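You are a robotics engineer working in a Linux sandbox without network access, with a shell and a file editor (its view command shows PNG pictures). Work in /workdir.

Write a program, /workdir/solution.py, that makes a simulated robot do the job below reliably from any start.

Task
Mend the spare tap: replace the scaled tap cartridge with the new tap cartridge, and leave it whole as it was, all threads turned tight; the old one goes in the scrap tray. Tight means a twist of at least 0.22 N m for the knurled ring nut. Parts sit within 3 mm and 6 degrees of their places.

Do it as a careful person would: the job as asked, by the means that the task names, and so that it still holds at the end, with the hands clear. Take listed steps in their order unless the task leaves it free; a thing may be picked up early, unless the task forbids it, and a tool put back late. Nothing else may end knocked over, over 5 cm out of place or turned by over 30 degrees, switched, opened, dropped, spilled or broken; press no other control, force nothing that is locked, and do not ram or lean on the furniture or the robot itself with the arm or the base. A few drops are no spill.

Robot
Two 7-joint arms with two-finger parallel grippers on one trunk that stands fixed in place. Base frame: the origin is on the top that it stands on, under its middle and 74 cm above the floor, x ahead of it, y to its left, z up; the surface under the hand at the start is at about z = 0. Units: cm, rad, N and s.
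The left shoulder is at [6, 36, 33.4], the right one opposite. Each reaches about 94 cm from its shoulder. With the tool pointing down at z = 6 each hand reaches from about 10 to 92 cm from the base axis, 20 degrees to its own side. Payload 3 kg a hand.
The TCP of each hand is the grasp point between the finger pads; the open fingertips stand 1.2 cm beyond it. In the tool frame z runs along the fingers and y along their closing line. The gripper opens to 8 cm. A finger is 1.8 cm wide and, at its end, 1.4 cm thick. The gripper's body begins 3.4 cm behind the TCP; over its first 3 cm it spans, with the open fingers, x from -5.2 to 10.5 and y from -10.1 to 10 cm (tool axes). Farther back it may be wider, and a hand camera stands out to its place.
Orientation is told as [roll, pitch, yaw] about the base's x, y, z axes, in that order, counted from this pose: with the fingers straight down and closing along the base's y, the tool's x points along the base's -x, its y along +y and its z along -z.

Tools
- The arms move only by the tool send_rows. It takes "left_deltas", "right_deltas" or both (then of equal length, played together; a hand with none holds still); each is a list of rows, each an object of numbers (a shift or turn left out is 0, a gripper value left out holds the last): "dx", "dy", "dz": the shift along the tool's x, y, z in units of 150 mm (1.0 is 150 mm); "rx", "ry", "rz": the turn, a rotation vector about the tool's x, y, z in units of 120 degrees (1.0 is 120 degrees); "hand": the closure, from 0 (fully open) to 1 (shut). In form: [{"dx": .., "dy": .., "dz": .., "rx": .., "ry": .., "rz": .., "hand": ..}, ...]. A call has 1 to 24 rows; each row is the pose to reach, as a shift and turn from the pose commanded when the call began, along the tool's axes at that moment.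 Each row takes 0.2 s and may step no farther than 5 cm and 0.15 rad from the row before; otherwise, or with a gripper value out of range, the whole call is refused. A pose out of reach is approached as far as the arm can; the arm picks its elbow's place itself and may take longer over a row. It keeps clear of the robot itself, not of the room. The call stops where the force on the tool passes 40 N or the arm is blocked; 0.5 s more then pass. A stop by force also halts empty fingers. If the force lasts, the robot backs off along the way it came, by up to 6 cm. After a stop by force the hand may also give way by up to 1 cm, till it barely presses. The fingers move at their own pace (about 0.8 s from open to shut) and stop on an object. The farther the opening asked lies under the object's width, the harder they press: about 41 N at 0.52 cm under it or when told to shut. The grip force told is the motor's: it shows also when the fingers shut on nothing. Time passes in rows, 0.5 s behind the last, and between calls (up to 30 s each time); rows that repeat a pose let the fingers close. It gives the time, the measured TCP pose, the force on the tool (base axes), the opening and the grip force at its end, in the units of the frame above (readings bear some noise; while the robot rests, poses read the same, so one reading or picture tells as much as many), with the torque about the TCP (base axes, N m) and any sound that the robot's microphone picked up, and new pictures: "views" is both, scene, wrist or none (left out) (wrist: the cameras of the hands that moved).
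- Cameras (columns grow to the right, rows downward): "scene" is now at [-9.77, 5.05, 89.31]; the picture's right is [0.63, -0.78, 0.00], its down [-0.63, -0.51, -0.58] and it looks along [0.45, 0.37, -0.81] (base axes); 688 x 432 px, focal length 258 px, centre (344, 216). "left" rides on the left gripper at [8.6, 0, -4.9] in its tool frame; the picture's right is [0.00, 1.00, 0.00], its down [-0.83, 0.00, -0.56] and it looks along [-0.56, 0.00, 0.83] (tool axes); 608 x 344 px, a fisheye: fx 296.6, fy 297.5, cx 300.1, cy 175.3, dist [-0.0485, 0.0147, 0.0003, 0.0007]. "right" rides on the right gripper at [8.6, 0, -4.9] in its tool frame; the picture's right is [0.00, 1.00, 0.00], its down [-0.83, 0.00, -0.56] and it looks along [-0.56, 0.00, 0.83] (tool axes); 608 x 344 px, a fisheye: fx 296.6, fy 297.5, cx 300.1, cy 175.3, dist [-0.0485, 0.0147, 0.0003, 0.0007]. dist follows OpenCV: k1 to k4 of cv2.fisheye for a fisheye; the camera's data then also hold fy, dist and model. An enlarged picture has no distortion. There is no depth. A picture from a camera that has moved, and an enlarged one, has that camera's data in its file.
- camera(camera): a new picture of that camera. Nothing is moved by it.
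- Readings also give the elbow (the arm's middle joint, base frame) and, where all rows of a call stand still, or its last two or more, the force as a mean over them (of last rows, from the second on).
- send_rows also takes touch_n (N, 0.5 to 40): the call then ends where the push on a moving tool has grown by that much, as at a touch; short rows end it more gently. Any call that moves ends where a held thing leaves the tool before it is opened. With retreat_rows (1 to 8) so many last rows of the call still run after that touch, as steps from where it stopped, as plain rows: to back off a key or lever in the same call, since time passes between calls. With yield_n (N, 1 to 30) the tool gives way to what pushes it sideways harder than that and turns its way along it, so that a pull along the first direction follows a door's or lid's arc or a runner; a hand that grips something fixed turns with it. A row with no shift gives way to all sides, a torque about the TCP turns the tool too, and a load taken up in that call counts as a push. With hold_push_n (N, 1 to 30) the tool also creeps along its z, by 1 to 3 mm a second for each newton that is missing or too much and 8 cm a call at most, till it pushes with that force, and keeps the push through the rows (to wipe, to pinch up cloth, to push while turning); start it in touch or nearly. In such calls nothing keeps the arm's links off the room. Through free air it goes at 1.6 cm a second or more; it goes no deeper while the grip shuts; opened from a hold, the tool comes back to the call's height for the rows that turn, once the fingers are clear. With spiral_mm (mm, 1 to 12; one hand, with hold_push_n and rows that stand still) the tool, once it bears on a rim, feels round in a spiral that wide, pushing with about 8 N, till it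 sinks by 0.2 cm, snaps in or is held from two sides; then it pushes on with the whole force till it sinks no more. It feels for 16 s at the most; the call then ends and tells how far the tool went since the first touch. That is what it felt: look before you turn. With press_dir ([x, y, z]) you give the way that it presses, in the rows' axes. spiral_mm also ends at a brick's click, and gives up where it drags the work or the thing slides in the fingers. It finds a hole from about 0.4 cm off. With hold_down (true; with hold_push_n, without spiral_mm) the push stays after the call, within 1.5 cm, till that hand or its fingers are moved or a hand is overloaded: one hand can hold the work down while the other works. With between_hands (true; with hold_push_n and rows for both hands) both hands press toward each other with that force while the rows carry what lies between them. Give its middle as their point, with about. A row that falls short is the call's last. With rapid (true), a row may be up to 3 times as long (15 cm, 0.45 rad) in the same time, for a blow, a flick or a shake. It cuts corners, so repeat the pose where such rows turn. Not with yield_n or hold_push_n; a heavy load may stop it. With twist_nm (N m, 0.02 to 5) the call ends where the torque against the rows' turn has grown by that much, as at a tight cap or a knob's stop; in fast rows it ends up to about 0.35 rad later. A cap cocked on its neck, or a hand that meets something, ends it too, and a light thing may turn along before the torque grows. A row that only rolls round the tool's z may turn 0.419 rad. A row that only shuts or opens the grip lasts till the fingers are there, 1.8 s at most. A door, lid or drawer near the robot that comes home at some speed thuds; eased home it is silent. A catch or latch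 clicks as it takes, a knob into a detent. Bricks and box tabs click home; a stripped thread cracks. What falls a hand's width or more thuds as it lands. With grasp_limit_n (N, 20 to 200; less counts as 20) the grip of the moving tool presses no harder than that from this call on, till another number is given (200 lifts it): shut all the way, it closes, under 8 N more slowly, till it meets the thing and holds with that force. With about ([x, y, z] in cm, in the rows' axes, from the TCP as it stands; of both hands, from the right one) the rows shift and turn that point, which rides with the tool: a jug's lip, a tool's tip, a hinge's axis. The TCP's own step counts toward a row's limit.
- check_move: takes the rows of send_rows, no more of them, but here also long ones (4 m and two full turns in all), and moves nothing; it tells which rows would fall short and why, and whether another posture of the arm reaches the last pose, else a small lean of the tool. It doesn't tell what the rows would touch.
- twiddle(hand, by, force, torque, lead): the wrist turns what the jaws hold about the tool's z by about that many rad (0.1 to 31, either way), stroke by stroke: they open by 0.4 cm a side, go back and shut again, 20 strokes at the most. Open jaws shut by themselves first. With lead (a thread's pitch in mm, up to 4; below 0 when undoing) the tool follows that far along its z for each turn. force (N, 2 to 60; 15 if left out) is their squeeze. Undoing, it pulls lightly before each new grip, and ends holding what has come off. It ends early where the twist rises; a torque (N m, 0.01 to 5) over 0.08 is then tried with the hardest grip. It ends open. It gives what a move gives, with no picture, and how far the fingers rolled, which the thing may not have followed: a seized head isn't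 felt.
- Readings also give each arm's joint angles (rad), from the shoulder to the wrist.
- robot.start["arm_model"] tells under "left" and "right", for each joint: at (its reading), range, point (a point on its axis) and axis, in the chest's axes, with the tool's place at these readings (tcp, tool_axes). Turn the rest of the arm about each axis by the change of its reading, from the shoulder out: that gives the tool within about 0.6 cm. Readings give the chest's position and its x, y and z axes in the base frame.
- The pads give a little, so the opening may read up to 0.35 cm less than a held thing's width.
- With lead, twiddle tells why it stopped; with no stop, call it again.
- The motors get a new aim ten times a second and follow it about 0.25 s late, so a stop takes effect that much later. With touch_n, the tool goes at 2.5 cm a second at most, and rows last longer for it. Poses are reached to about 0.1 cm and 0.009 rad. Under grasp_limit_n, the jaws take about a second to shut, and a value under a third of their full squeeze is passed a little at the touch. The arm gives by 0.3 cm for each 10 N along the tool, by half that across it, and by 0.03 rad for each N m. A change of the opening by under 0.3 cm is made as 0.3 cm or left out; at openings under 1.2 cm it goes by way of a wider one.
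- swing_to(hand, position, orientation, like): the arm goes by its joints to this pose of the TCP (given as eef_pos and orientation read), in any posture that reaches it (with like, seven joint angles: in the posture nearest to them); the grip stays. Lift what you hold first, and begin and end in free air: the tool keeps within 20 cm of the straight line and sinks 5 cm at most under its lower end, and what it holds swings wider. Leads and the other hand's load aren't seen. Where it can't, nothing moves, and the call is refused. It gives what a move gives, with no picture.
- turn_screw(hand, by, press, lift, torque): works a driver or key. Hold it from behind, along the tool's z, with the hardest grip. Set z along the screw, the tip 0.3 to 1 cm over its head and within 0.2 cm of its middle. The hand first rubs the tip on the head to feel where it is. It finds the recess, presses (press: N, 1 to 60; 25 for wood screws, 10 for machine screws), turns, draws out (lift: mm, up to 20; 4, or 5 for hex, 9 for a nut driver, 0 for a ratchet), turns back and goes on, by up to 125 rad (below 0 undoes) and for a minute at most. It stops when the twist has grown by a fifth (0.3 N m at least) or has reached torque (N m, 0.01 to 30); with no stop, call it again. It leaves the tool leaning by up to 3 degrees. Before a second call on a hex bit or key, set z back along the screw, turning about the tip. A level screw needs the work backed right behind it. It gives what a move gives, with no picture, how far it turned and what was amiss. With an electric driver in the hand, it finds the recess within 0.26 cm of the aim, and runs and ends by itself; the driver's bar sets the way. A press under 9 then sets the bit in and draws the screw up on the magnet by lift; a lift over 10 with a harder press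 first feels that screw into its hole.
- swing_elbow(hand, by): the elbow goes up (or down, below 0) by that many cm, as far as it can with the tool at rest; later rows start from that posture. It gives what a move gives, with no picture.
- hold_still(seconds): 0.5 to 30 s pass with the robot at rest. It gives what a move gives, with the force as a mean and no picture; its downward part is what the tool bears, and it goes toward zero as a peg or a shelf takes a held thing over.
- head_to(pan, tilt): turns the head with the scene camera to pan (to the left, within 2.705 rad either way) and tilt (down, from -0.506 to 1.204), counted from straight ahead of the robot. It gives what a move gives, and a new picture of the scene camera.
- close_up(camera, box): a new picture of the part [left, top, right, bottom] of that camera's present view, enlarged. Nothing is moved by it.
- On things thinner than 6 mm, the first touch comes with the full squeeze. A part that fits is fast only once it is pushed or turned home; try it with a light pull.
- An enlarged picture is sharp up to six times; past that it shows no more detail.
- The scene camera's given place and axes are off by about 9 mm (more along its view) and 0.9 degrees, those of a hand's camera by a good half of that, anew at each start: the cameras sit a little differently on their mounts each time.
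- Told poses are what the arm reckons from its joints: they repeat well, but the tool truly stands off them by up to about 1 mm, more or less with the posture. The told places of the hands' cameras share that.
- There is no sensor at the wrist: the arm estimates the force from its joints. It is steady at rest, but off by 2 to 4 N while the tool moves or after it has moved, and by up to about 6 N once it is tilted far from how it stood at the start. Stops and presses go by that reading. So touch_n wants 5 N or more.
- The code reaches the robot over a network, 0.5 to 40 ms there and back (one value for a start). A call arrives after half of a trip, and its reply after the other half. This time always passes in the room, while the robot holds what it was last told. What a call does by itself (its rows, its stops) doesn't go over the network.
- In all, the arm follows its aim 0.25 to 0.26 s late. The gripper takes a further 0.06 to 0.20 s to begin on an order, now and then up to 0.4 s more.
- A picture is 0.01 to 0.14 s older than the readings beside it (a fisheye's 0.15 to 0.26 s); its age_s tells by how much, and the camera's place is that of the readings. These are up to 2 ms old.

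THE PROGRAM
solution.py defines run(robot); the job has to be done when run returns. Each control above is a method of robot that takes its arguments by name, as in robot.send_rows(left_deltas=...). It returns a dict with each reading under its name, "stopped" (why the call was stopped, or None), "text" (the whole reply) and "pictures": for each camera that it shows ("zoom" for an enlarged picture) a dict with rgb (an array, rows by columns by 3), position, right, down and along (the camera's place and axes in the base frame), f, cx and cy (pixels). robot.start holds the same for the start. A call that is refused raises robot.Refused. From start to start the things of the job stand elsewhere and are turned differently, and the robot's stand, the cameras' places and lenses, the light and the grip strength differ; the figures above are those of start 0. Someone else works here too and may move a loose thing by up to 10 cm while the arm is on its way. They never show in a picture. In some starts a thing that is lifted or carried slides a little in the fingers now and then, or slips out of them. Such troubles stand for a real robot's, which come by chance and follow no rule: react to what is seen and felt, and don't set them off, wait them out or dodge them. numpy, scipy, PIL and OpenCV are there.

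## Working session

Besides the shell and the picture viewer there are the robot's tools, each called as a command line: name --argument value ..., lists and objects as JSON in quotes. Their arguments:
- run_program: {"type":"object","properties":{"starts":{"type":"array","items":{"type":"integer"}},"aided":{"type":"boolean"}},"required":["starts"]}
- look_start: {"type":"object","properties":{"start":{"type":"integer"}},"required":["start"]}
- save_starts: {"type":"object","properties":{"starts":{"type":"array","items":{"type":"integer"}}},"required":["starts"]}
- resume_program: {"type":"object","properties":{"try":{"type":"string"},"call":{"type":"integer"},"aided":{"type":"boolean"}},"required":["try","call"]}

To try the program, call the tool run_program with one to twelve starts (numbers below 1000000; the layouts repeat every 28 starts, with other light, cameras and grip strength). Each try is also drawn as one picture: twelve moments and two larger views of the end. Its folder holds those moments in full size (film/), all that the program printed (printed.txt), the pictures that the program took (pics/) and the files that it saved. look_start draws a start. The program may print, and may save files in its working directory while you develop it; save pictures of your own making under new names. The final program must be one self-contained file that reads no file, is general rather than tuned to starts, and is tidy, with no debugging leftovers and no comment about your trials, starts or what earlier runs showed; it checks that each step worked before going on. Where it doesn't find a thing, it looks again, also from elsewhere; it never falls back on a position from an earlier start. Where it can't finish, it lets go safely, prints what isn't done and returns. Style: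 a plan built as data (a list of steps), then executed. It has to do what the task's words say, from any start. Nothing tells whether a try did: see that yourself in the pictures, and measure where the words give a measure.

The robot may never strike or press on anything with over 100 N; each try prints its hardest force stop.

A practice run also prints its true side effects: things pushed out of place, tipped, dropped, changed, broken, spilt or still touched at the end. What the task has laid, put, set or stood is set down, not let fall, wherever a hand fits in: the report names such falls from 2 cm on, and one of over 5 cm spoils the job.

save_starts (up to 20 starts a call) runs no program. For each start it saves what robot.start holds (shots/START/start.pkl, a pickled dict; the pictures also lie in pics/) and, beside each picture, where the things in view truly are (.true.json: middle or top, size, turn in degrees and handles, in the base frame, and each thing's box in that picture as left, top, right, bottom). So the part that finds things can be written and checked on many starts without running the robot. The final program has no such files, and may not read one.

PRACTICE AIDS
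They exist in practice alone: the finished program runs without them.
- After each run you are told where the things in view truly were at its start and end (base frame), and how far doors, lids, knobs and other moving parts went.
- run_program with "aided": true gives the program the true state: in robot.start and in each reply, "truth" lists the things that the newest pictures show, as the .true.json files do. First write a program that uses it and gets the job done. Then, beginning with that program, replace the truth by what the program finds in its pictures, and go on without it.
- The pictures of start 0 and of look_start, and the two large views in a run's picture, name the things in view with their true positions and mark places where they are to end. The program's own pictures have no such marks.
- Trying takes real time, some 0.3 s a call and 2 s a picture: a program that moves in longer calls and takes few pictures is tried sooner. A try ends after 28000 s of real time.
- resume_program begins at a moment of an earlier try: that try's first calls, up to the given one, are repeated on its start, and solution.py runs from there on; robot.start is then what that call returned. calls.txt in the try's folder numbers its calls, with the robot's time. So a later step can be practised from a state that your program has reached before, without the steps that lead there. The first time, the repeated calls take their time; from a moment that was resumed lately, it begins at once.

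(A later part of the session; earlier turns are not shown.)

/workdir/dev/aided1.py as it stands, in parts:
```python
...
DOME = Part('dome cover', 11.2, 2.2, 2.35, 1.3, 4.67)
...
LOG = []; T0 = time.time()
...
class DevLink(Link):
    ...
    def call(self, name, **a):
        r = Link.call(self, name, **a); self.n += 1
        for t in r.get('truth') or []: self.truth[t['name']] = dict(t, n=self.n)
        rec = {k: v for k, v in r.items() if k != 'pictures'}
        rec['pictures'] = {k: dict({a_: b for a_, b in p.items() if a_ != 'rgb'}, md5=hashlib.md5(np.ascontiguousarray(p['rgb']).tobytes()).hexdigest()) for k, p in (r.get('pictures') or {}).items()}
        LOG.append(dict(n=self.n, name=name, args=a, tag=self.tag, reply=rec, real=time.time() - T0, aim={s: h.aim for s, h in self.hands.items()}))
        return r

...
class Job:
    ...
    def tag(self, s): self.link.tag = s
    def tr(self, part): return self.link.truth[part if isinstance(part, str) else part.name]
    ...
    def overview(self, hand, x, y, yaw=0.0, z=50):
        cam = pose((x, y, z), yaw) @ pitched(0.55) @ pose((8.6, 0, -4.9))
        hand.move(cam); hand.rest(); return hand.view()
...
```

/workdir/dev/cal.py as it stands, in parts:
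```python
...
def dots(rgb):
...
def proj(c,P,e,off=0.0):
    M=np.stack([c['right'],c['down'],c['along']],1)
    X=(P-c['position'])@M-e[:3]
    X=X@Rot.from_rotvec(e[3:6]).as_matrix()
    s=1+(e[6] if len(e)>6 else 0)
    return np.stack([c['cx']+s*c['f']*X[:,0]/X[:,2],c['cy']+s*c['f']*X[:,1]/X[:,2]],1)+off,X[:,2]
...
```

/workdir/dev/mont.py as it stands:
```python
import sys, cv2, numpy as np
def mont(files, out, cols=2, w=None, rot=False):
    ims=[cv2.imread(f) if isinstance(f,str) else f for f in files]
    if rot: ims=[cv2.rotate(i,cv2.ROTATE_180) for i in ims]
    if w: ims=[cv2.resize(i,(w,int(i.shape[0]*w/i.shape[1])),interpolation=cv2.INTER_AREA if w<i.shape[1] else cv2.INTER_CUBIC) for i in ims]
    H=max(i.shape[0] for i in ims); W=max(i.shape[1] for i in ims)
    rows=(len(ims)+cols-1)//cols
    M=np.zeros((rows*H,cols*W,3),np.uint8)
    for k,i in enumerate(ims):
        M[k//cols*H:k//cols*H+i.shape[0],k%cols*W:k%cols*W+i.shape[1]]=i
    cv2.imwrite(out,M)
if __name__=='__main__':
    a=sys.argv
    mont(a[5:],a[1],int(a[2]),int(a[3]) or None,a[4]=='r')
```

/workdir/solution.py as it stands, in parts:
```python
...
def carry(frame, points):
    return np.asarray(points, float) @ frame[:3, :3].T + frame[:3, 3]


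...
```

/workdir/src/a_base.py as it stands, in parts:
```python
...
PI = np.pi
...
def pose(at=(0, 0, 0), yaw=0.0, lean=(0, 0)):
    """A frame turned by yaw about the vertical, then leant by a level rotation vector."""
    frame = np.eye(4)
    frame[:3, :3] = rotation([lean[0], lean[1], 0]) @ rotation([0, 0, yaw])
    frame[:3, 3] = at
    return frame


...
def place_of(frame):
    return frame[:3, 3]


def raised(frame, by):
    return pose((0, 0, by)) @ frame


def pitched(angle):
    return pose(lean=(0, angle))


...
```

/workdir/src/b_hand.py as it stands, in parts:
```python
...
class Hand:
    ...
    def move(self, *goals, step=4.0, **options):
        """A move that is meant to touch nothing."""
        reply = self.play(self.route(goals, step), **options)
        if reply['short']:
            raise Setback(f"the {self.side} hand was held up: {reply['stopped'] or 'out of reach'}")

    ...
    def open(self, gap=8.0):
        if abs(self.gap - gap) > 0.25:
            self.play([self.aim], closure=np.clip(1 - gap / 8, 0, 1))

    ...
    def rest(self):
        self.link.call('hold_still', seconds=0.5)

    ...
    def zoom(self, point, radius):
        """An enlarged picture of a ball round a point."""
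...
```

```bash
cd /workdir && cat > dev/lg.py <<'E'
import pickle,sys,numpy as np
np.set_printoptions(precision=2,suppress=True,linewidth=220)
L=pickle.load(open(f'runs/{sys.argv[1]}/log.pkl','rb'))
a,b=(int(sys.argv[2]),int(sys.argv[3])) if len(sys.argv)>3 else (0,9999)
for r in L:
    if not a<=r['n']<=b: continue
    rp=r['reply']; ar=r['args']; side='left' if 'left_deltas' in ar or ar.get('camera')=='left' else 'right'
    extra=[l for l in rp['text'].split('\n') if not l.startswith(('left_','right_','chest','head','clock')) and 'joints allow' not in l]
    opts={k:v for k,v in ar.items() if 'deltas' not in k}
    rows=ar.get(side+'_deltas')
    s=f"{r['n']} {r['real']:.0f} {r['tag'][:14]} {r['name'][:5]} {side[0]} {len(rows) if rows else ''} {opts or ''}"
    if r['name'] in('send_rows','twiddle') : s+=f" t{rp['clock']} {rp[side+'_eef_pos']} {rp[side+'_orientation']} F{rp[side+'_contact_force']} Tz{rp[side+'_wrist_torque'][2]} g{rp[side+'_finger_gap']} q7 {rp[side+'_joint angles'][6]}"
    print(s,' | '.join(extra)[:int(sys.argv[4]) if len(sys.argv)>4 else 260])
E
python3 dev/lg.py 018_start17 10 14 500; python3 dev/lg.py 018_start1 34 111 330 | cut -c1-400 | sed -n '1,18p;44,50p;74,80p'
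```

```text
10 18 survey camer r  {'camera': 'right'} taken
11 19 survey close r  {'camera': 'right', 'box': [134, 2, 474, 342]} 1.31 times; it has an f, cx and cy of its own
12 23 calibrate send_ r 24  t20.4 [34.86, 35.01, 41.31] [-0.045, -0.145, 1.473] F[-0.6, -0.7, 0.3] Tz-0.02 g8.0 q7 -0.358 
13 25 calibrate send_ r 12  t22.0 [35.17, 35.18, 41.31] [0.014, -0.085, 0.975] F[-0.1, -0.4, -0.2] Tz0.09 g8.0 q7 0.155 right hand out of reach, approached as far as the arm can: row 5 (row 5: the arm is stretched; short by 0.2 cm and 0.122 rad)
34 53 grasp tap hand send_ r 1 {'grasp_limit_n': 200} t51.0 [35.48, 25.41, 14.74] [0.002, 0.002, 1.574] F[-1.9, 0.4, 1.3] Tz0.02 g4.19 q7 -0.442 
35 55 lift send_ r 3  t52.1 [35.56, 25.42, 17.39] [0.0, 0.002, 1.572] F[0.3, -0.6, -1.3] Tz0.03 g4.19 q7 -0.44 
36 57 inhand tap han hold_ r  {'seconds': 0.5} 
37 58 inhand tap han close r  {'camera': 'right', 'box': [172, 88, 428, 344]} 1.90 times; it has an f, cx and cy of its own
38 59 inhand tap han check r 4  right hand would fall short: row 2, 3, 4 (row 2: the arm is stretched; short by 8.2 cm and 0.192 rad; no clear posture reaches the last pose from here)
39 60 inhand tap han check r 7  right hand would fall short: row 4, 5, 6, 7 (row 4: the arm is stretched; short by 2.7 cm and 0.314 rad; no clear posture reaches the last pose from here)
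40 60 inhand tap han check r 5  right hand would fall short: row 3, 4, 5 (row 3: the arm is stretched; short by 7.9 cm and 0.367 rad; no clear posture reaches the last pose from here)
41 61 inhand tap han check r 7  right hand would fall short: row 4, 5, 6, 7 (row 4: the arm is stretched; short by 4.2 cm and 0.454 rad; no clear posture reaches the last pose from here)
42 62 inhand tap han check r 4  right hand would fall short: row 2, 3, 4 (row 2: the arm is stretched; short by 10.5 cm and 0.227 rad; no clear posture reaches the last pose from here)
43 62 inhand tap han check r 4  right hand would fall short: row 2, 3, 4 (row 2: the arm is stretched; short by 9.6 cm and 0.209 rad; no clear posture reaches the last pose from here)
44 63 inhand tap han check r 4  right hand would fall short: row 2, 3, 4 (row 2: the arm is stretched; short by 9.4 cm and 0.209 rad; no clear posture reaches the last pose from here)
45 63 inhand tap han check r 5  right hand would fall short: row 3, 4, 5 (row 3: the arm is stretched; short by 9.4 cm and 0.419 rad; no clear posture reaches the last pose from here)
46 64 inhand tap han check r 5  right hand would fall short: row 3, 4, 5 (row 3: the arm is stretched; short by 10.8 cm and 0.471 rad; no clear posture reaches the last pose from here)
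47 64 inhand tap han check r 5  right hand would fall short: row 3, 4, 5 (row 3: the arm is stretched; short by 9.1 cm and 0.401 rad; no clear posture reaches the last pose from here)
48 65 inhand tap han check r 4  right hand would fall short: row 2, 3, 4 (row 2: the arm is stretched; short by 7.3 cm and 0.157 rad; no clear posture reaches the last pose from here)
49 66 inhand tap han check r 7  right hand would fall short: row 4, 5, 6, 7 (row 4: the arm would meet the other arm; short by 1.2 cm and 0.14 rad; no clear posture reaches the last pose from here)
50 66 inhand tap han check r 4  right hand would fall short: row 2, 3, 4 (row 2: the arm is stretched; short by 8.8 cm and 0.0 rad; no clear posture reaches the last pose from here)
51 67 inhand tap han check r 5  right hand would fall short: row 3, 4, 5 (row 3: the arm is stretched; short by 8.9 cm and 0.384 rad; no clear posture reaches the last pose from here)
77 105 inhand dome co check r 7  right hand would fall short: row 4, 5, 6, 7 (row 4: the arm is stretched; short by 5.5 cm and 0.559 rad; no clear posture reaches the last pose from here)
78 106 inhand dome co check r 4  right hand would fall short: row 2, 3, 4 (row 2: the arm is stretched; short by 8.6 cm and 0.175 rad; no clear posture reaches the last pose from here)
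79 106 inhand dome co check r 4  right hand would fall short: row 2, 3, 4 (row 2: the arm is stretched; short by 10.4 cm and 0.0 rad; no clear posture reaches the last pose from here)
80 107 inhand dome co check r 4  right hand would fall short: row 2, 3, 4 (row 2: the arm is stretched; short by 10.4 cm and 0.209 rad; no clear posture reaches the last pose from here)
81 107 inhand dome co check r 5  right hand would fall short: row 3, 4, 5 (row 3: the arm is stretched; short by 13.0 cm and 0.768 rad; no clear posture reaches the last pose from here)
82 108 inhand dome co check r 4  right hand would fall short: row 2, 3, 4 (row 2: the arm is stretched; short by 10.2 cm and 0.0 rad; no clear posture reaches the last pose from here)
83 108 inhand dome co check r 4  right hand would fall short: row 2, 3, 4 (row 2: the arm is stretched; short by 10.0 cm and 0.0 rad; no clear posture reaches the last pose from here)
107 123 inhand dome co check r 4  right hand would fall short: row 2, 3, 4 (row 2: the arm would meet the other arm; short by 4.3 cm and 0.105 rad; no clear posture reaches the last pose from here)
108 123 inhand dome co check r 4  right hand would fall short: row 2, 3, 4 (row 2: the arm is stretched; short by 8.5 cm and 0.192 rad; no clear posture reaches the last pose from here)
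109 124 inhand dome co check r 7  right hand would fall short: row 4, 5, 6, 7 (row 4: the arm is stretched; short by 2.9 cm and 0.332 rad; no clear posture reaches the last pose from here)
110 124 inhand dome co check r 4  right hand would fall short: row 2, 3, 4 (row 2: the arm is stretched; short by 8.1 cm and 0.192 rad; no clear posture reaches the last pose from here)
111 125 inhand dome co check r 5  right hand would fall short: row 3, 4, 5 (row 3: the arm is stretched; short by 8.1 cm and 0.384 rad; no clear posture reaches the last pose from here)
```

```bash
cd /workdir && python3 - <<'E'
import pickle,numpy as np
import solution as s
L=pickle.load(open('runs/018_start1/log.pkl','rb'))
for r in L:
    if r['name']=='check_move' and r['n']<56:
        rows=r['args']['right_deltas']; A=r['aim']['right']
        print(r['n'],[ (s.carry(A,np.array([w['dx'],w['dy'],w['dz']])*15*[-1,1,-1]).round(0).tolist(), round(w['rz']*2.094,1)) for w in rows[-3:]], r['reply']['text'][:60])
print(L[36]['reply']['text'])
print(L[34]['reply']['text'])
E
```

```text
38 [([34.0, 47.0, 19.0], 0.5), ([34.0, 47.0, 5.0], 0.5), ([34.0, 47.0, 1.0], 0.5)] right hand would fall short: row 2, 3, 4 (row 2: the arm is 
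39 [([34.0, 48.0, 19.0], -2.6), ([34.0, 48.0, 5.0], -2.6), ([34.0, 48.0, 1.0], -2.6)] right hand would fall short: row 4, 5, 6, 7 (row 4: the arm 
40 [([33.0, 47.0, 19.0], -1.1), ([33.0, 47.0, 5.0], -1.1), ([33.0, 47.0, 1.0], -1.1)] right hand would fall short: row 3, 4, 5 (row 3: the arm is 
41 [([36.0, 49.0, 19.0], -2.6), ([36.0, 49.0, 5.0], -2.6), ([36.0, 49.0, 1.0], -2.6)] right hand would fall short: row 4, 5, 6, 7 (row 4: the arm 
42 [([37.0, 49.0, 19.0], -0.5), ([37.0, 49.0, 5.0], -0.5), ([37.0, 49.0, 1.0], -0.5)] right hand would fall short: row 2, 3, 4 (row 2: the arm is 
43 [([34.0, 49.0, 19.0], 0.5), ([34.0, 49.0, 5.0], 0.5), ([34.0, 49.0, 1.0], 0.5)] right hand would fall short: row 2, 3, 4 (row 2: the arm is 
44 [([32.0, 49.0, 19.0], 0.5), ([32.0, 49.0, 5.0], 0.5), ([32.0, 49.0, 1.0], 0.5)] right hand would fall short: row 2, 3, 4 (row 2: the arm is 
45 [([33.0, 49.0, 19.0], -1.1), ([33.0, 49.0, 5.0], -1.1), ([33.0, 49.0, 1.0], -1.1)] right hand would fall short: row 3, 4, 5 (row 3: the arm is 
46 [([38.0, 49.0, 19.0], 1.0), ([38.0, 49.0, 5.0], 1.0), ([38.0, 49.0, 1.0], 1.0)] right hand would fall short: row 3, 4, 5 (row 3: the arm is 
47 [([31.0, 49.0, 19.0], -1.1), ([31.0, 49.0, 5.0], -1.1), ([31.0, 49.0, 1.0], -1.1)] right hand would fall short: row 3, 4, 5 (row 3: the arm is 
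48 [([25.0, 47.0, 19.0], 0.5), ([25.0, 47.0, 5.0], 0.5), ([25.0, 47.0, 1.0], 0.5)] right hand would fall short: row 2, 3, 4 (row 2: the arm is 
49 [([25.0, 48.0, 19.0], -2.6), ([25.0, 48.0, 5.0], -2.6), ([25.0, 48.0, 1.0], -2.6)] right hand would fall short: row 4, 5, 6, 7 (row 4: the arm 
50 [([30.0, 49.0, 19.0], -0.0), ([30.0, 49.0, 5.0], -0.0), ([30.0, 49.0, 1.0], -0.0)] right hand would fall short: row 2, 3, 4 (row 2: the arm is 
51 [([30.0, 49.0, 19.0], -1.1), ([30.0, 49.0, 5.0], -1.1), ([30.0, 49.0, 1.0], -1.1)] right hand would fall short: row 3, 4, 5 (row 3: the arm is 
52 [([34.0, 8.0, 19.0], 1.6), ([34.0, 8.0, 5.0], 1.6), ([34.0, 8.0, 1.0], 1.6)] every row is in reach
1.90 times; it has an f, cx and cy of its own
clock: 52.1
left_eef_pos: [22.17, 71.84, 46.02]
left_orientation: [-0.002, 0.004, -0.601]
left_contact_force: [-0.3, 0.0, 0.9]
left_wrist_torque: [-0.03, -0.08, 0.27]
left_finger_gap: 7.99
left_gripper_force: 0.1
left_joint angles: [-0.314, -0.681, -0.614, 2.243, -0.375, 1.492, -1.384]
left_elbow: [-9.42, 36.0, 62.22]
right_eef_pos: [35.56, 25.42, 17.39]
right_orientation: [0.0, 0.002, 1.572]
right_contact_force: [0.3, -0.6, -1.3]
right_wrist_torque: [0.07, 0.2, 0.03]
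right_finger_gap: 4.19
right_gripper_force: 25.9
right_joint angles: [1.101, 0.578, 0.024, 1.662, -0.017, 0.906, -0.44]
right_elbow: [16.7, -14.39, 55.39]
right joints allow a turn about the tool's z of: [2.967, -3.665]
chest position: [-0.02, -0.02, 33.4]
chest axes: [[1.0, 0.0, 0.0], [0.0, 1.0, 0.0], [0.0, 0.0, 1.0]]
head pan, tilt: [0.616, 1.063]
```

View /workdir/runs/018_start1/film.png

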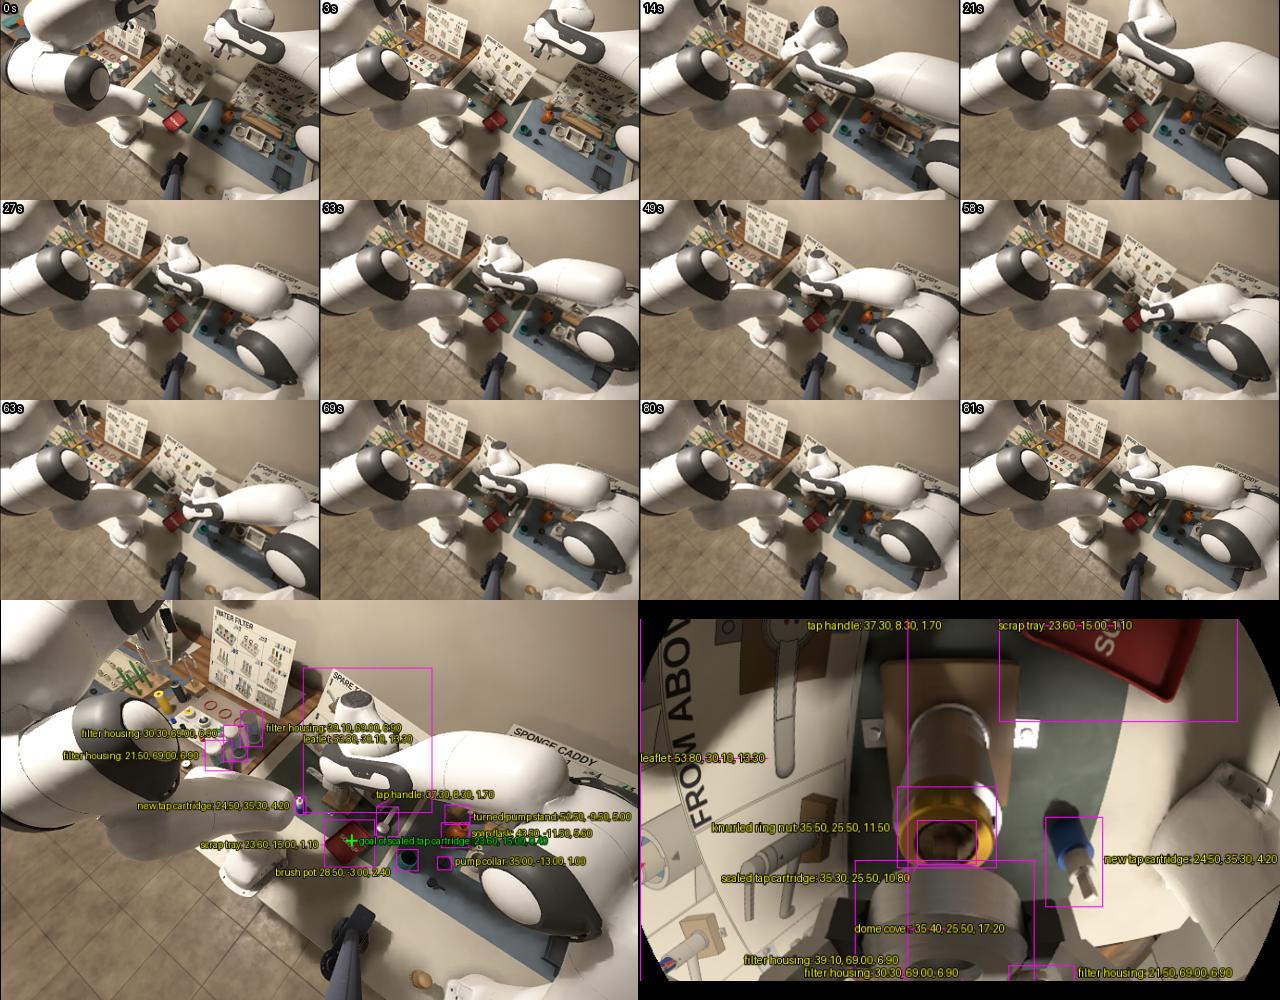

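```bash
cd /workdir && ls runs/018_start1/pics | grep png | head -12 | tr '\n' ' '; python3 dev/mont.py pics/m1.png 2 760 n runs/018_start1/pics/00{3_scene,7_right}.png runs/018_start1/pics/010_right.png runs/018_start17/pics/00{3_scene,7_right}.png runs/018_start17/pics/010_right.png
```

```text
000_left.png 000_right.png 000_scene.png 002_scene.png 008_right.png 012_right.png 013_zoom.png 018_zoom.png 022_zoom.png 027_zoom.png 030_zoom.png 034_zoom.png [ WARN:0@0.009] global loadsave.cpp:275 findDecoder imread_('runs/018_start1/pics/003_scene.png'): can't open/read file: check file path/integrity
[ WARN:0@0.009] global loadsave.cpp:275 findDecoder imread_('runs/018_start1/pics/007_right.png'): can't open/read file: check file path/integrity
[ WARN:0@0.009] global loadsave.cpp:275 findDecoder imread_('runs/018_start1/pics/010_right.png'): can't open/read file: check file path/integrity
[ WARN:0@0.009] global loadsave.cpp:275 findDecoder imread_('runs/018_start17/pics/003_scene.png'): can't open/read file: check file path/integrity
[ WARN:0@0.009] global loadsave.cpp:275 findDecoder imread_('runs/018_start17/pics/007_right.png'): can't open/read file: check file path/integrity
[ WARN:0@0.009] global loadsave.cpp:275 findDecoder imread_('runs/018_start17/pics/010_right.png'): can't open/read file: check file path/integrity
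Traceback (most recent call last):
  File "/workdir/dev/mont.py", line 14, in <module>
    mont(a[5:],a[1],int(a[2]),int(a[3]) or None,a[4]=='r')
    ~~~~^^^^^^^^^^^^^^^^^^^^^^^^^^^^^^^^^^^^^^^^^^^^^^^^^^
  File "/workdir/dev/mont.py", line 5, in mont
    if w: ims=[cv2.resize(i,(w,int(i.shape[0]*w/i.shape[1])),interpolation=cv2.INTER_AREA if w<i.shape[1] else cv2.INTER_CUBIC) for i in ims]
                                   ^^^^^^^
AttributeError: 'NoneType' object has no attribute 'shape'
```

View /workdir/pics/m1.png

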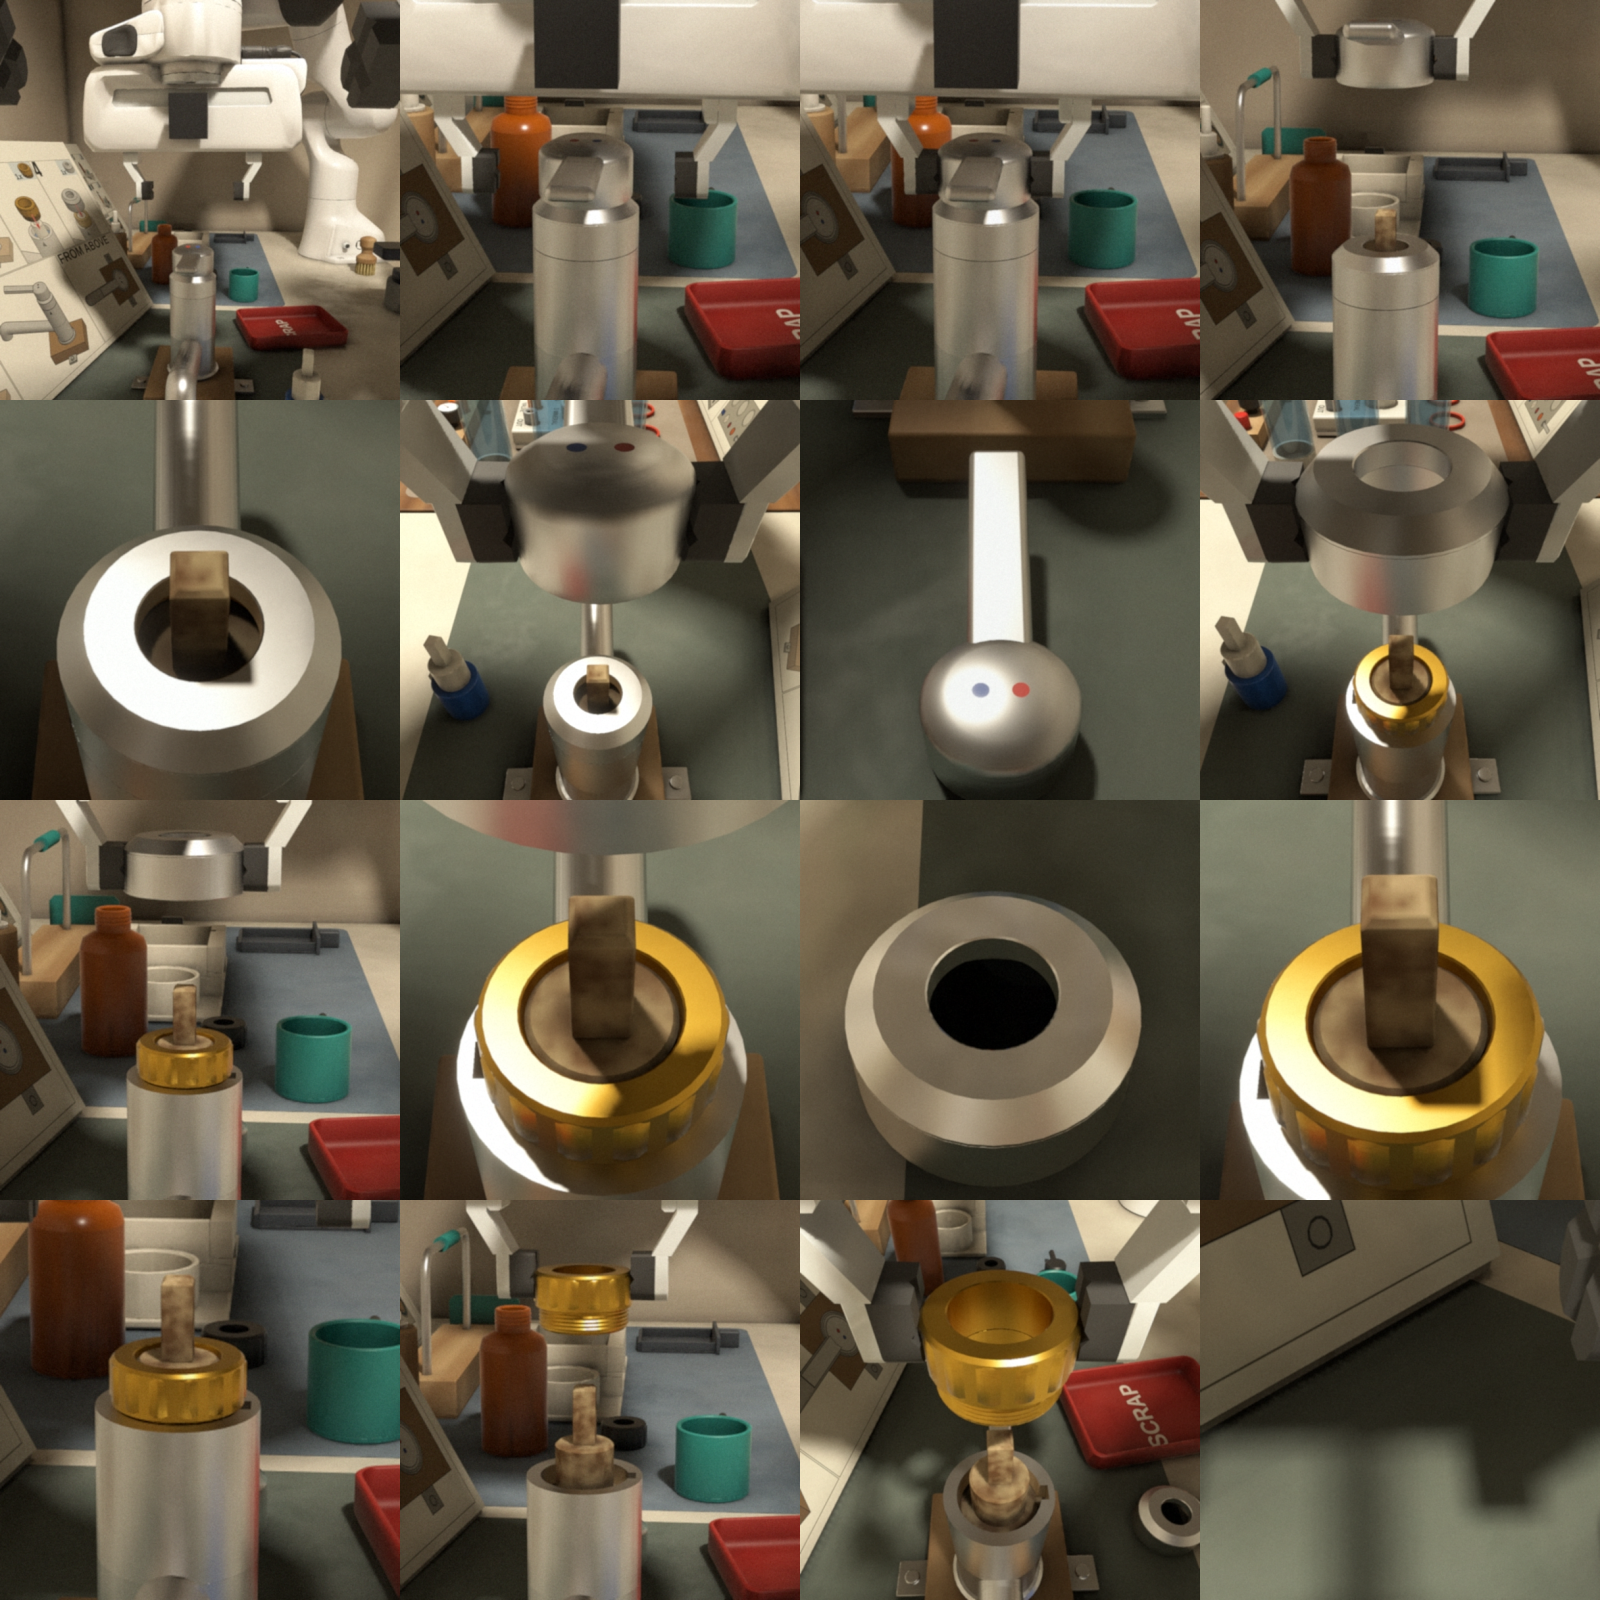

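```bash
cd /workdir && cat > dev/logs.py <<'E'
import pickle,glob,hashlib,cv2,numpy as np,os
def load(run):
    L=pickle.load(open(f'/workdir/runs/{run}/log.pkl','rb'))
    idx=f'/workdir/runs/{run}/md5.pkl'
    if not os.path.exists(idx):
        pickle.dump({hashlib.md5(np.ascontiguousarray(cv2.imread(f)[...,::-1]).tobytes()).hexdigest():f for f in glob.glob(f'/workdir/runs/{run}/pics/*.png')},open(idx,'wb'))
    m=pickle.load(open(idx,'rb'))
    for r in L:
        for p in r['reply']['pictures'].values(): p['file']=m.get(p['md5'])
    return L
def pic(r):
    p=dict(next(iter(r['reply']['pictures'].values()))); p['rgb']=cv2.imread(p['file'])[...,::-1].copy(); return p
def pics(L,tag=''): return [r for r in L if r['reply']['pictures'] and r['tag'].startswith(tag)]
E
python3 - <<'E'
import sys; sys.path.insert(0,'dev')
from logs import *; from mont import mont
ims=[]
for run in ('018_start1','018_start17'):
    L=load(run); ims+=[pic(r)['rgb'][...,::-1] for r in pics(L,'survey')[:3]]
mont([ims[i] for i in (0,3,1,4,2,5)],'pics/m1.png',2,700)
E
```

```text
(no output)
```

View /workdir/pics/m1.png

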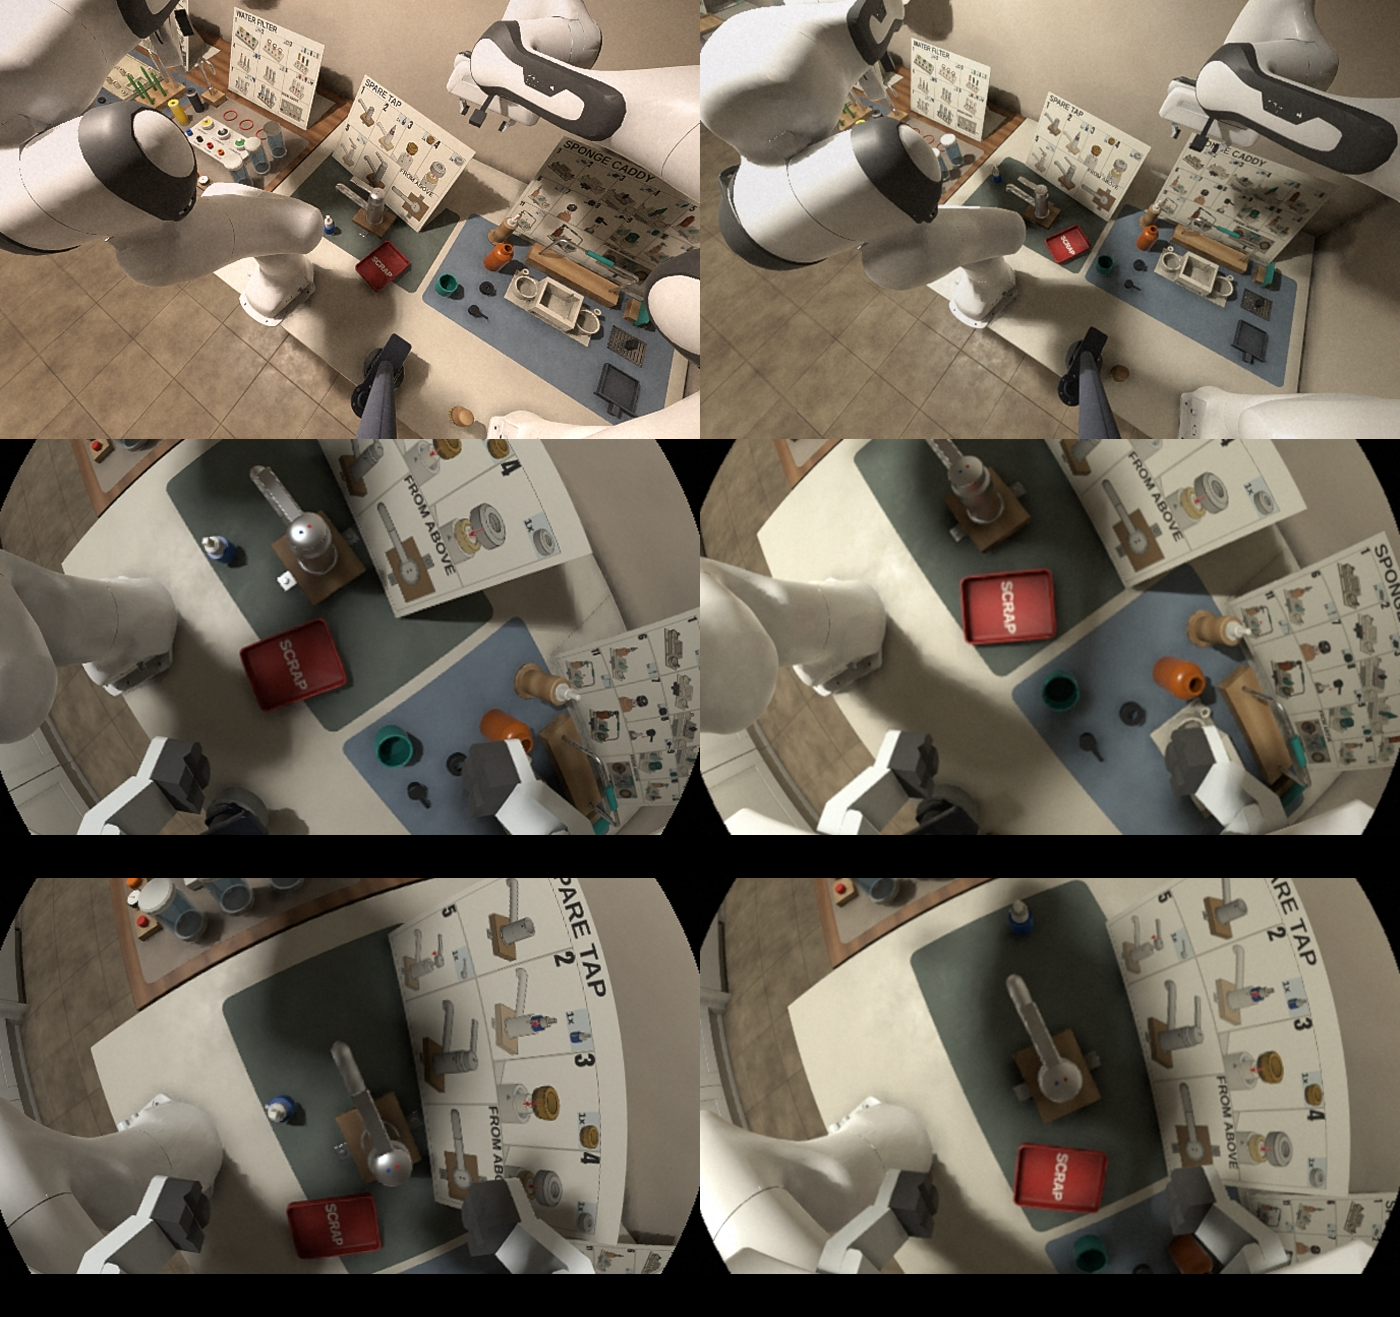

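```bash
cd /workdir && cat > dev/collect.py <<'E'
def run(robot):
    job = Job(robot); self = job
    try:
        self.tag('survey')
        self.left.move(raised(self.left.aim, 46 - self.left.aim[2, 3]), pose((22, 72, 46), -0.6))
        self.link.call('camera', camera='scene')
        self.right.move(raised(self.right.aim, 42 - self.right.aim[2, 3]))
        for x, y in ((27, 6), (35, 16), (25, 24)): self.overview(self.right, x, y, 0, 46)
        self.tap = pose((*self.tr(DOME)['centre'][:2], 0), PI/2)
        self.tag('calibrate'); top = carry(self.tap, (0, 0, 16))
        for d, yaw, a in [((0, 0, 29), 0, 0), ((0, 3, 21), 0, 0), ((0, 3, 21), PI, 0), ((0, 0, 29), PI, 0), ((0, 0, 22), PI/2, 0), ((0, -4, 24), PI/2, -0.5)]:
            self.right.move(pose(place_of(self.tap) + d, yaw) @ pitched(a)); self.right.rest(); self.right.zoom(top, 3.0 if d[2] < 28 else 5)
    except Exception: print(traceback.format_exc()[-300:])
    pickle.dump(LOG, open('log.pkl', 'wb'))
E
cat src/a_base.py src/c_view.py src/b_hand.py src/d_room.py dev/aided1.py dev/collect.py > solution.py
```

```text
(no output)
```

run_program --starts '[31,33,38,42,45,55]' --aided true

```text
start 31: the program ran to its end; ended at 32 s after 31 calls; force stops 0; side effects: none; picture: runs/019_start31/film.png
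truly, at the start (base frame, cm): new tap cartridge middle [41.3, 35.1, 4.2], turned 161.0 degrees; tap handle middle [35.5, 28.9, 15.0], turned -90.0 degrees; dome cover middle [35.5, 25.5, 12.3], turned -90.0 degrees; scrap tray top [18.7, 13.1, 0.4], turned 30.0 degrees; pump unit middle [52.5, -9.5, 7.6], turned -90.0 degrees; filter housing middle [39.1, 69.0, 6.9], turned -90.0 degrees; filter housing middle [30.3, 69.0, 6.9], turned -90.0 degrees; filter housing middle [21.5, 69.0, 6.9], turned -90.0 degrees; turned pump stand middle [52.5, -9.5, 5.0], turned -90.0 degrees; soap flask middle [43.5, -11.5, 5.6], turned -90.0 degrees; brush pot middle [28.5, -3.0, 2.4], turned -90.0 degrees
truly, at the end (base frame, cm): new tap cartridge middle [41.3, 35.1, 4.2], turned 161.0 degrees; tap handle middle [35.5, 28.9, 15.0], turned -90.0 degrees; dome cover middle [35.5, 25.5, 12.3], turned -90.0 degrees; scrap tray top [18.7, 13.1, 0.4], turned 30.0 degrees; scrap tray middle [18.7, 13.1, 1.1], turned 30.0 degrees; leaflet middle [60.4, 34.9, 13.3], turned -89.0 degrees; brush pot middle [28.5, -3.0, 2.4], turned -90.0 degrees; filter housing middle [21.5, 69.0, 6.9], turned -90.0 degrees; pump unit middle [52.5, -9.5, 7.6], turned -90.0 degrees; filter housing middle [30.3, 69.0, 6.9], turned -90.0 degrees; soap flask middle [43.5, -11.5, 5.6], turned -90.0 degrees; turned pump stand middle [52.5, -9.5, 5.0], turned -90.0 degrees; pump collar middle [35.0, -13.0, 1.0], turned -90.0 degrees; filter housing middle [39.1, 69.0, 6.9], turned -90.0 degrees; pump head middle [27.0, -13.8, 1.1], turned -90.0 degrees; pressure meter middle [14.0, 79.1, 2.7], turned -90.0 degrees

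start 33: the program ran to its end; ended at 32 s after 31 calls; force stops 0; side effects: none; picture: runs/019_start33/film.png
truly, at the start (base frame, cm): new tap cartridge middle [32.5, 51.4, 4.2], turned -68.0 degrees; tap handle middle [35.5, 38.9, 15.0], turned -90.0 degrees; dome cover middle [35.5, 35.5, 12.3], turned -90.0 degrees; scrap tray top [18.7, 25.0, 0.4], turned 14.0 degrees; pump unit middle [52.5, 0.5, 7.6], turned -90.0 degrees; soap flask middle [43.5, -1.5, 5.6], turned -90.0 degrees; turned pump stand middle [52.5, 0.5, 5.0], turned -90.0 degrees; filter housing middle [39.1, 79.0, 6.9], turned -90.0 degrees; filter housing middle [30.3, 79.0, 6.9], turned -90.0 degrees; leaflet middle [65.5, 32.3, 13.3], turned -92.0 degrees; rail bow middle [52.4, -21.0, 7.5], turned -90.0 degrees
truly, at the end (base frame, cm): new tap cartridge middle [32.5, 51.4, 4.2], turned -68.0 degrees; tap handle middle [35.5, 38.9, 15.0], turned -90.0 degrees; dome cover middle [35.5, 35.5, 12.3], turned -90.0 degrees; scrap tray top [18.7, 25.0, 0.4], turned 14.0 degrees; scrap tray middle [18.7, 25.0, 1.1], turned 14.0 degrees; leaflet middle [65.5, 32.3, 13.3], turned -92.0 degrees; brush pot middle [28.5, 7.0, 2.4], turned -90.0 degrees; filter housing middle [21.5, 79.0, 6.9], turned -90.0 degrees; pump unit middle [52.5, 0.5, 7.6], turned -90.0 degrees; soap flask middle [43.5, -1.5, 5.6], turned -90.0 degrees; filter housing middle [30.3, 79.0, 6.9], turned -90.0 degrees; turned pump stand middle [52.5, 0.5, 5.0], turned -90.0 degrees; pump collar middle [35.0, -3.0, 1.0], turned -90.0 degrees; filter housing middle [39.1, 79.0, 6.9], turned -90.0 degrees; pump head middle [27.0, -3.8, 1.1], turned -90.0 degrees

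start 38: the program ran to its end; ended at 32 s after 31 calls; force stops 0; side effects: none; picture: runs/019_start38/film.png
truly, at the start (base frame, cm): new tap cartridge middle [23.1, 22.0, 4.2], turned 77.0 degrees; tap handle middle [35.5, 28.9, 15.0], turned -90.0 degrees; dome cover middle [35.5, 25.5, 12.3], turned -90.0 degrees; scrap tray top [36.3, 10.6, 0.4], turned 30.0 degrees; pump unit middle [52.5, -9.5, 7.6], turned -90.0 degrees; turned pump stand middle [52.5, -9.5, 5.0], turned -90.0 degrees; soap flask middle [43.5, -11.5, 5.6], turned -90.0 degrees; scrap tray middle [36.3, 10.6, 1.1], turned 30.0 degrees; brush pot middle [28.5, -3.0, 2.4], turned -90.0 degrees; leaflet middle [60.9, 34.5, 13.3], turned -105.0 degrees; pump collar middle [35.0, -13.0, 1.0], turned -90.0 degrees; filter housing middle [30.3, 69.0, 6.9], turned -90.0 degrees; filter housing middle [39.1, 69.0, 6.9], turned -90.0 degrees; filter housing middle [21.5, 69.0, 6.9], turned -90.0 degrees
truly, at the end (base frame, cm): new tap cartridge middle [23.1, 22.0, 4.2], turned 77.0 degrees; tap handle middle [35.5, 28.9, 15.0], turned -90.0 degrees; dome cover middle [35.5, 25.5, 12.3], turned -90.0 degrees; scrap tray top [36.3, 10.6, 0.4], turned 30.0 degrees; scrap tray middle [36.3, 10.6, 1.1], turned 30.0 degrees; leaflet middle [60.9, 34.5, 13.3], turned -105.0 degrees; brush pot middle [28.5, -3.0, 2.4], turned -90.0 degrees; filter housing middle [21.5, 69.0, 6.9], turned -90.0 degrees; pump unit middle [52.5, -9.5, 7.6], turned -90.0 degrees; filter housing middle [30.3, 69.0, 6.9], turned -90.0 degrees; soap flask middle [43.5, -11.5, 5.6], turned -90.0 degrees; turned pump stand middle [52.5, -9.5, 5.0], turned -90.0 degrees; filter housing middle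 [39.1, 69.0, 6.9], turned -90.0 degrees; pump collar middle [35.0, -13.0, 1.0], turned -90.0 degrees; pump head middle [27.0, -13.8, 1.1], turned -90.0 degrees; pressure meter middle [14.0, 79.1, 2.7], turned -90.0 degrees

start 42: the program ran to its end; ended at 32 s after 31 calls; force stops 0; side effects: none; picture: runs/019_start42/film.png
truly, at the start (base frame, cm): new tap cartridge middle [20.7, 28.7, 4.2], turned 41.0 degrees; tap handle middle [35.5, 28.9, 15.0], turned -90.0 degrees; dome cover middle [35.5, 25.5, 12.3], turned -90.0 degrees; scrap tray top [33.5, 41.2, 0.4], turned 95.0 degrees; pump unit middle [52.5, -9.5, 7.6], turned -90.0 degrees; turned pump stand middle [52.5, -9.5, 5.0], turned -90.0 degrees; soap flask middle [43.5, -11.5, 5.6], turned -90.0 degrees; leaflet middle [53.2, 21.1, 13.3], turned -92.0 degrees; scrap tray middle [33.5, 41.2, 1.1], turned 95.0 degrees; rail bow middle [52.4, -31.0, 7.5], turned -90.0 degrees; pump collar middle [35.0, -13.0, 1.0], turned -90.0 degrees; brush pot middle [28.5, -3.0, 2.4], turned -90.0 degrees
truly, at the end (base frame, cm): new tap cartridge middle [20.7, 28.7, 4.2], turned 41.0 degrees; tap handle middle [35.5, 28.9, 15.0], turned -90.0 degrees; dome cover middle [35.5, 25.5, 12.3], turned -90.0 degrees; scrap tray top [33.5, 41.2, 0.4], turned 95.0 degrees; leaflet middle [53.2, 21.1, 13.3], turned -92.0 degrees; scrap tray middle [33.5, 41.2, 1.1], turned 95.0 degrees; brush pot middle [28.5, -3.0, 2.4], turned -90.0 degrees; filter housing middle [21.5, 69.0, 6.9], turned -90.0 degrees; pump unit middle [52.5, -9.5, 7.6], turned -90.0 degrees; filter housing middle [30.3, 69.0, 6.9], turned -90.0 degrees; soap flask middle [43.5, -11.5, 5.6], turned -90.0 degrees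; turned pump stand middle [52.5, -9.5, 5.0], turned -90.0 degrees; filter housing middle [39.1, 69.0, 6.9], turned -90.0 degrees; pump collar middle [35.0, -13.0, 1.0], turned -90.0 degrees; pump head middle [27.0, -13.8, 1.1], turned -90.0 degrees; pressure meter middle [14.0, 79.1, 2.7], turned -90.0 degrees

start 45: the program ran to its end; ended at 32 s after 31 calls; force stops 0; side effects: none; picture: runs/019_start45/film.png
truly, at the start (base frame, cm): new tap cartridge middle [40.4, 59.6, 4.2], turned -153.0 degrees; tap handle middle [35.5, 38.9, 15.0], turned -90.0 degrees; dome cover middle [35.5, 35.5, 12.3], turned -90.0 degrees; scrap tray top [29.4, 21.1, 0.4], turned -31.0 degrees; pump unit middle [52.5, 0.5, 7.6], turned -90.0 degrees; leaflet middle [58.5, 32.1, 13.3], turned -100.0 degrees; soap flask middle [43.5, -1.5, 5.6], turned -90.0 degrees; turned pump stand middle [52.5, 0.5, 5.0], turned -90.0 degrees; rail bow middle [52.4, -21.0, 7.5], turned -90.0 degrees; pump collar middle [35.0, -3.0, 1.0], turned -90.0 degrees; leaflet middle [67.9, -19.5, 13.3], turned -90.0 degrees; brush pot middle [28.5, 7.0, 2.4], turned -90.0 degrees
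truly, at the end (base frame, cm): new tap cartridge middle [40.4, 59.6, 4.2], turned -153.0 degrees; tap handle middle [35.5, 38.9, 15.0], turned -90.0 degrees; dome cover middle [35.5, 35.5, 12.3], turned -90.0 degrees; scrap tray top [29.4, 21.1, 0.4], turned -31.0 degrees; scrap tray middle [29.4, 21.1, 1.1], turned -31.0 degrees; leaflet middle [58.5, 32.1, 13.3], turned -100.0 degrees; brush pot middle [28.5, 7.0, 2.4], turned -90.0 degrees; filter housing middle [21.5, 79.0, 6.9], turned -90.0 degrees; pump unit middle [52.5, 0.5, 7.6], turned -90.0 degrees; soap flask middle [43.5, -1.5, 5.6], turned -90.0 degrees; filter housing middle [30.3, 79.0, 6.9], turned -90.0 degrees; turned pump stand middle [52.5, 0.5, 5.0], turned -90.0 degrees; pump collar middle [35.0, -3.0, 1.0], turned -90.0 degrees; filter housing middle [39.1, 79.0, 6.9], turned -90.0 degrees; pump head middle [27.0, -3.8, 1.1], turned -90.0 degrees

start 55: the program ran to its end; ended at 32 s after 31 calls; force stops 0; side effects: none; picture: runs/019_start55/film.png
truly, at the start (base frame, cm): new tap cartridge middle [22.7, 35.4, 4.2], turned 108.0 degrees; tap handle middle [30.5, 28.9, 15.0], turned -90.0 degrees; dome cover middle [30.5, 25.5, 12.3], turned -90.0 degrees; scrap tray top [12.5, 14.2, 0.4], turned 4.0 degrees; pump unit middle [47.5, -9.5, 7.6], turned -90.0 degrees; filter housing middle [34.1, 69.0, 6.9], turned -90.0 degrees; leaflet middle [52.1, 33.0, 13.3], turned -79.0 degrees; turned pump stand middle [47.5, -9.5, 5.0], turned -90.0 degrees; filter housing middle [25.3, 69.0, 6.9], turned -90.0 degrees; soap flask middle [38.5, -11.5, 5.6], turned -90.0 degrees; filter housing middle [16.5, 69.0, 6.9], turned -90.0 degrees
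truly, at the end (base frame, cm): new tap cartridge middle [22.7, 35.4, 4.2], turned 108.0 degrees; tap handle middle [30.5, 28.9, 15.0], turned -90.0 degrees; dome cover middle [30.5, 25.5, 12.3], turned -90.0 degrees; scrap tray top [12.5, 14.2, 0.4], turned 4.0 degrees; leaflet middle [52.1, 33.0, 13.3], turned -79.0 degrees; scrap tray middle [12.5, 14.2, 1.1], turned 4.0 degrees; brush pot middle [23.5, -3.0, 2.4], turned -90.0 degrees; filter housing middle [25.3, 69.0, 6.9], turned -90.0 degrees; filter housing middle [16.5, 69.0, 6.9], turned -90.0 degrees; pump unit middle [47.5, -9.5, 7.6], turned -90.0 degrees; soap flask middle [38.5, -11.5, 5.6], turned -90.0 degrees; filter housing middle [34.1, 69.0, 6.9], turned -90.0 degrees; turned pump stand middle [47.5, -9.5, 5.0], turned -90.0 degrees; pump collar middle [30.0, -13.0, 1.0], turned -90.0 degrees; pump head middle [22.0, -13.8, 1.1], turned -90.0 degrees; pressure meter middle [9.0, 79.1, 2.7], turned -90.0 degrees
```

```bash
cd /workdir; ls runs | tail -7
```

```text
018_start17
019_start31
019_start33
019_start38
019_start42
019_start45
019_start55
```

```bash
cd /workdir && cat > dev/cal2.py <<'E'
import sys; sys.path.insert(0,'dev')
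from logs import *; from cal import *
np.set_printoptions(precision=3,suppress=True,linewidth=170)
for s in (31,33,38,42,45,55):
    L=load(f'019_start{s}'); P=pics(L,'calibrate')
    T=np.array([t for t in P[-1]['reply']['truth'] if t['name']=='dome cover'][0]['centre']); T[2]=16
    obs=[(c,dots(c['rgb'])) for c in map(pic,P)]
    print(s,[o[1] is not None for o in obs]); obs=[o for o in obs if o[1] is not None]
    def res(x,pr=True):
        P=x[:6].reshape(2,3); e=x[6:]; o=[]
        for c,uv in obs:
            p,z=proj(c,P,e); o.append(((p-uv)*z[:,None]/c['f']).ravel()/0.01)
        o=np.concatenate(o)
        return np.r_[o,e[:3]/0.4,e[3:6]/0.008] if pr else o*0.01
    x=least_squares(res,np.r_[T,T,np.zeros(6)]).x
    print('  mid',(x[:3]+x[3:6])/2-T,'d',x[:3]-x[3:6],'t',x[6:9],'rot deg',np.degrees(x[9:12]),'rms cm',np.sqrt(np.mean(res(x,False)**2)).round(4))
    e=np.array([np.array(r['reply']['right_eef_pos'])-r['aim']['right'][:3,3] for r in P]); print('  eef-aim mean',e.mean(0),'sd',e.std(0))
E
python3 dev/cal2.py
```

```text
31 [True, True, True, True, True, True]
  mid [-0.028  0.289  0.114] d [ 0.992  0.007 -0.001] t [0.55  0.336 1.176] rot deg [ 0.252 -0.225  0.14 ] rms cm 0.0048Traceback (most recent call last):
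  File "/workdir/dev/cal2.py", line 17, in <module>
    e=np.array([np.array(r['reply']['right_eef_pos'])-r['aim']['right'][:3,3] for r in P]); print('  eef-aim mean',e.mean(0),'sd',e.std(0))
                         ~~~~~~~~~~^^^^^^^^^^^^^^^^^
KeyError: 'right_eef_pos'
```

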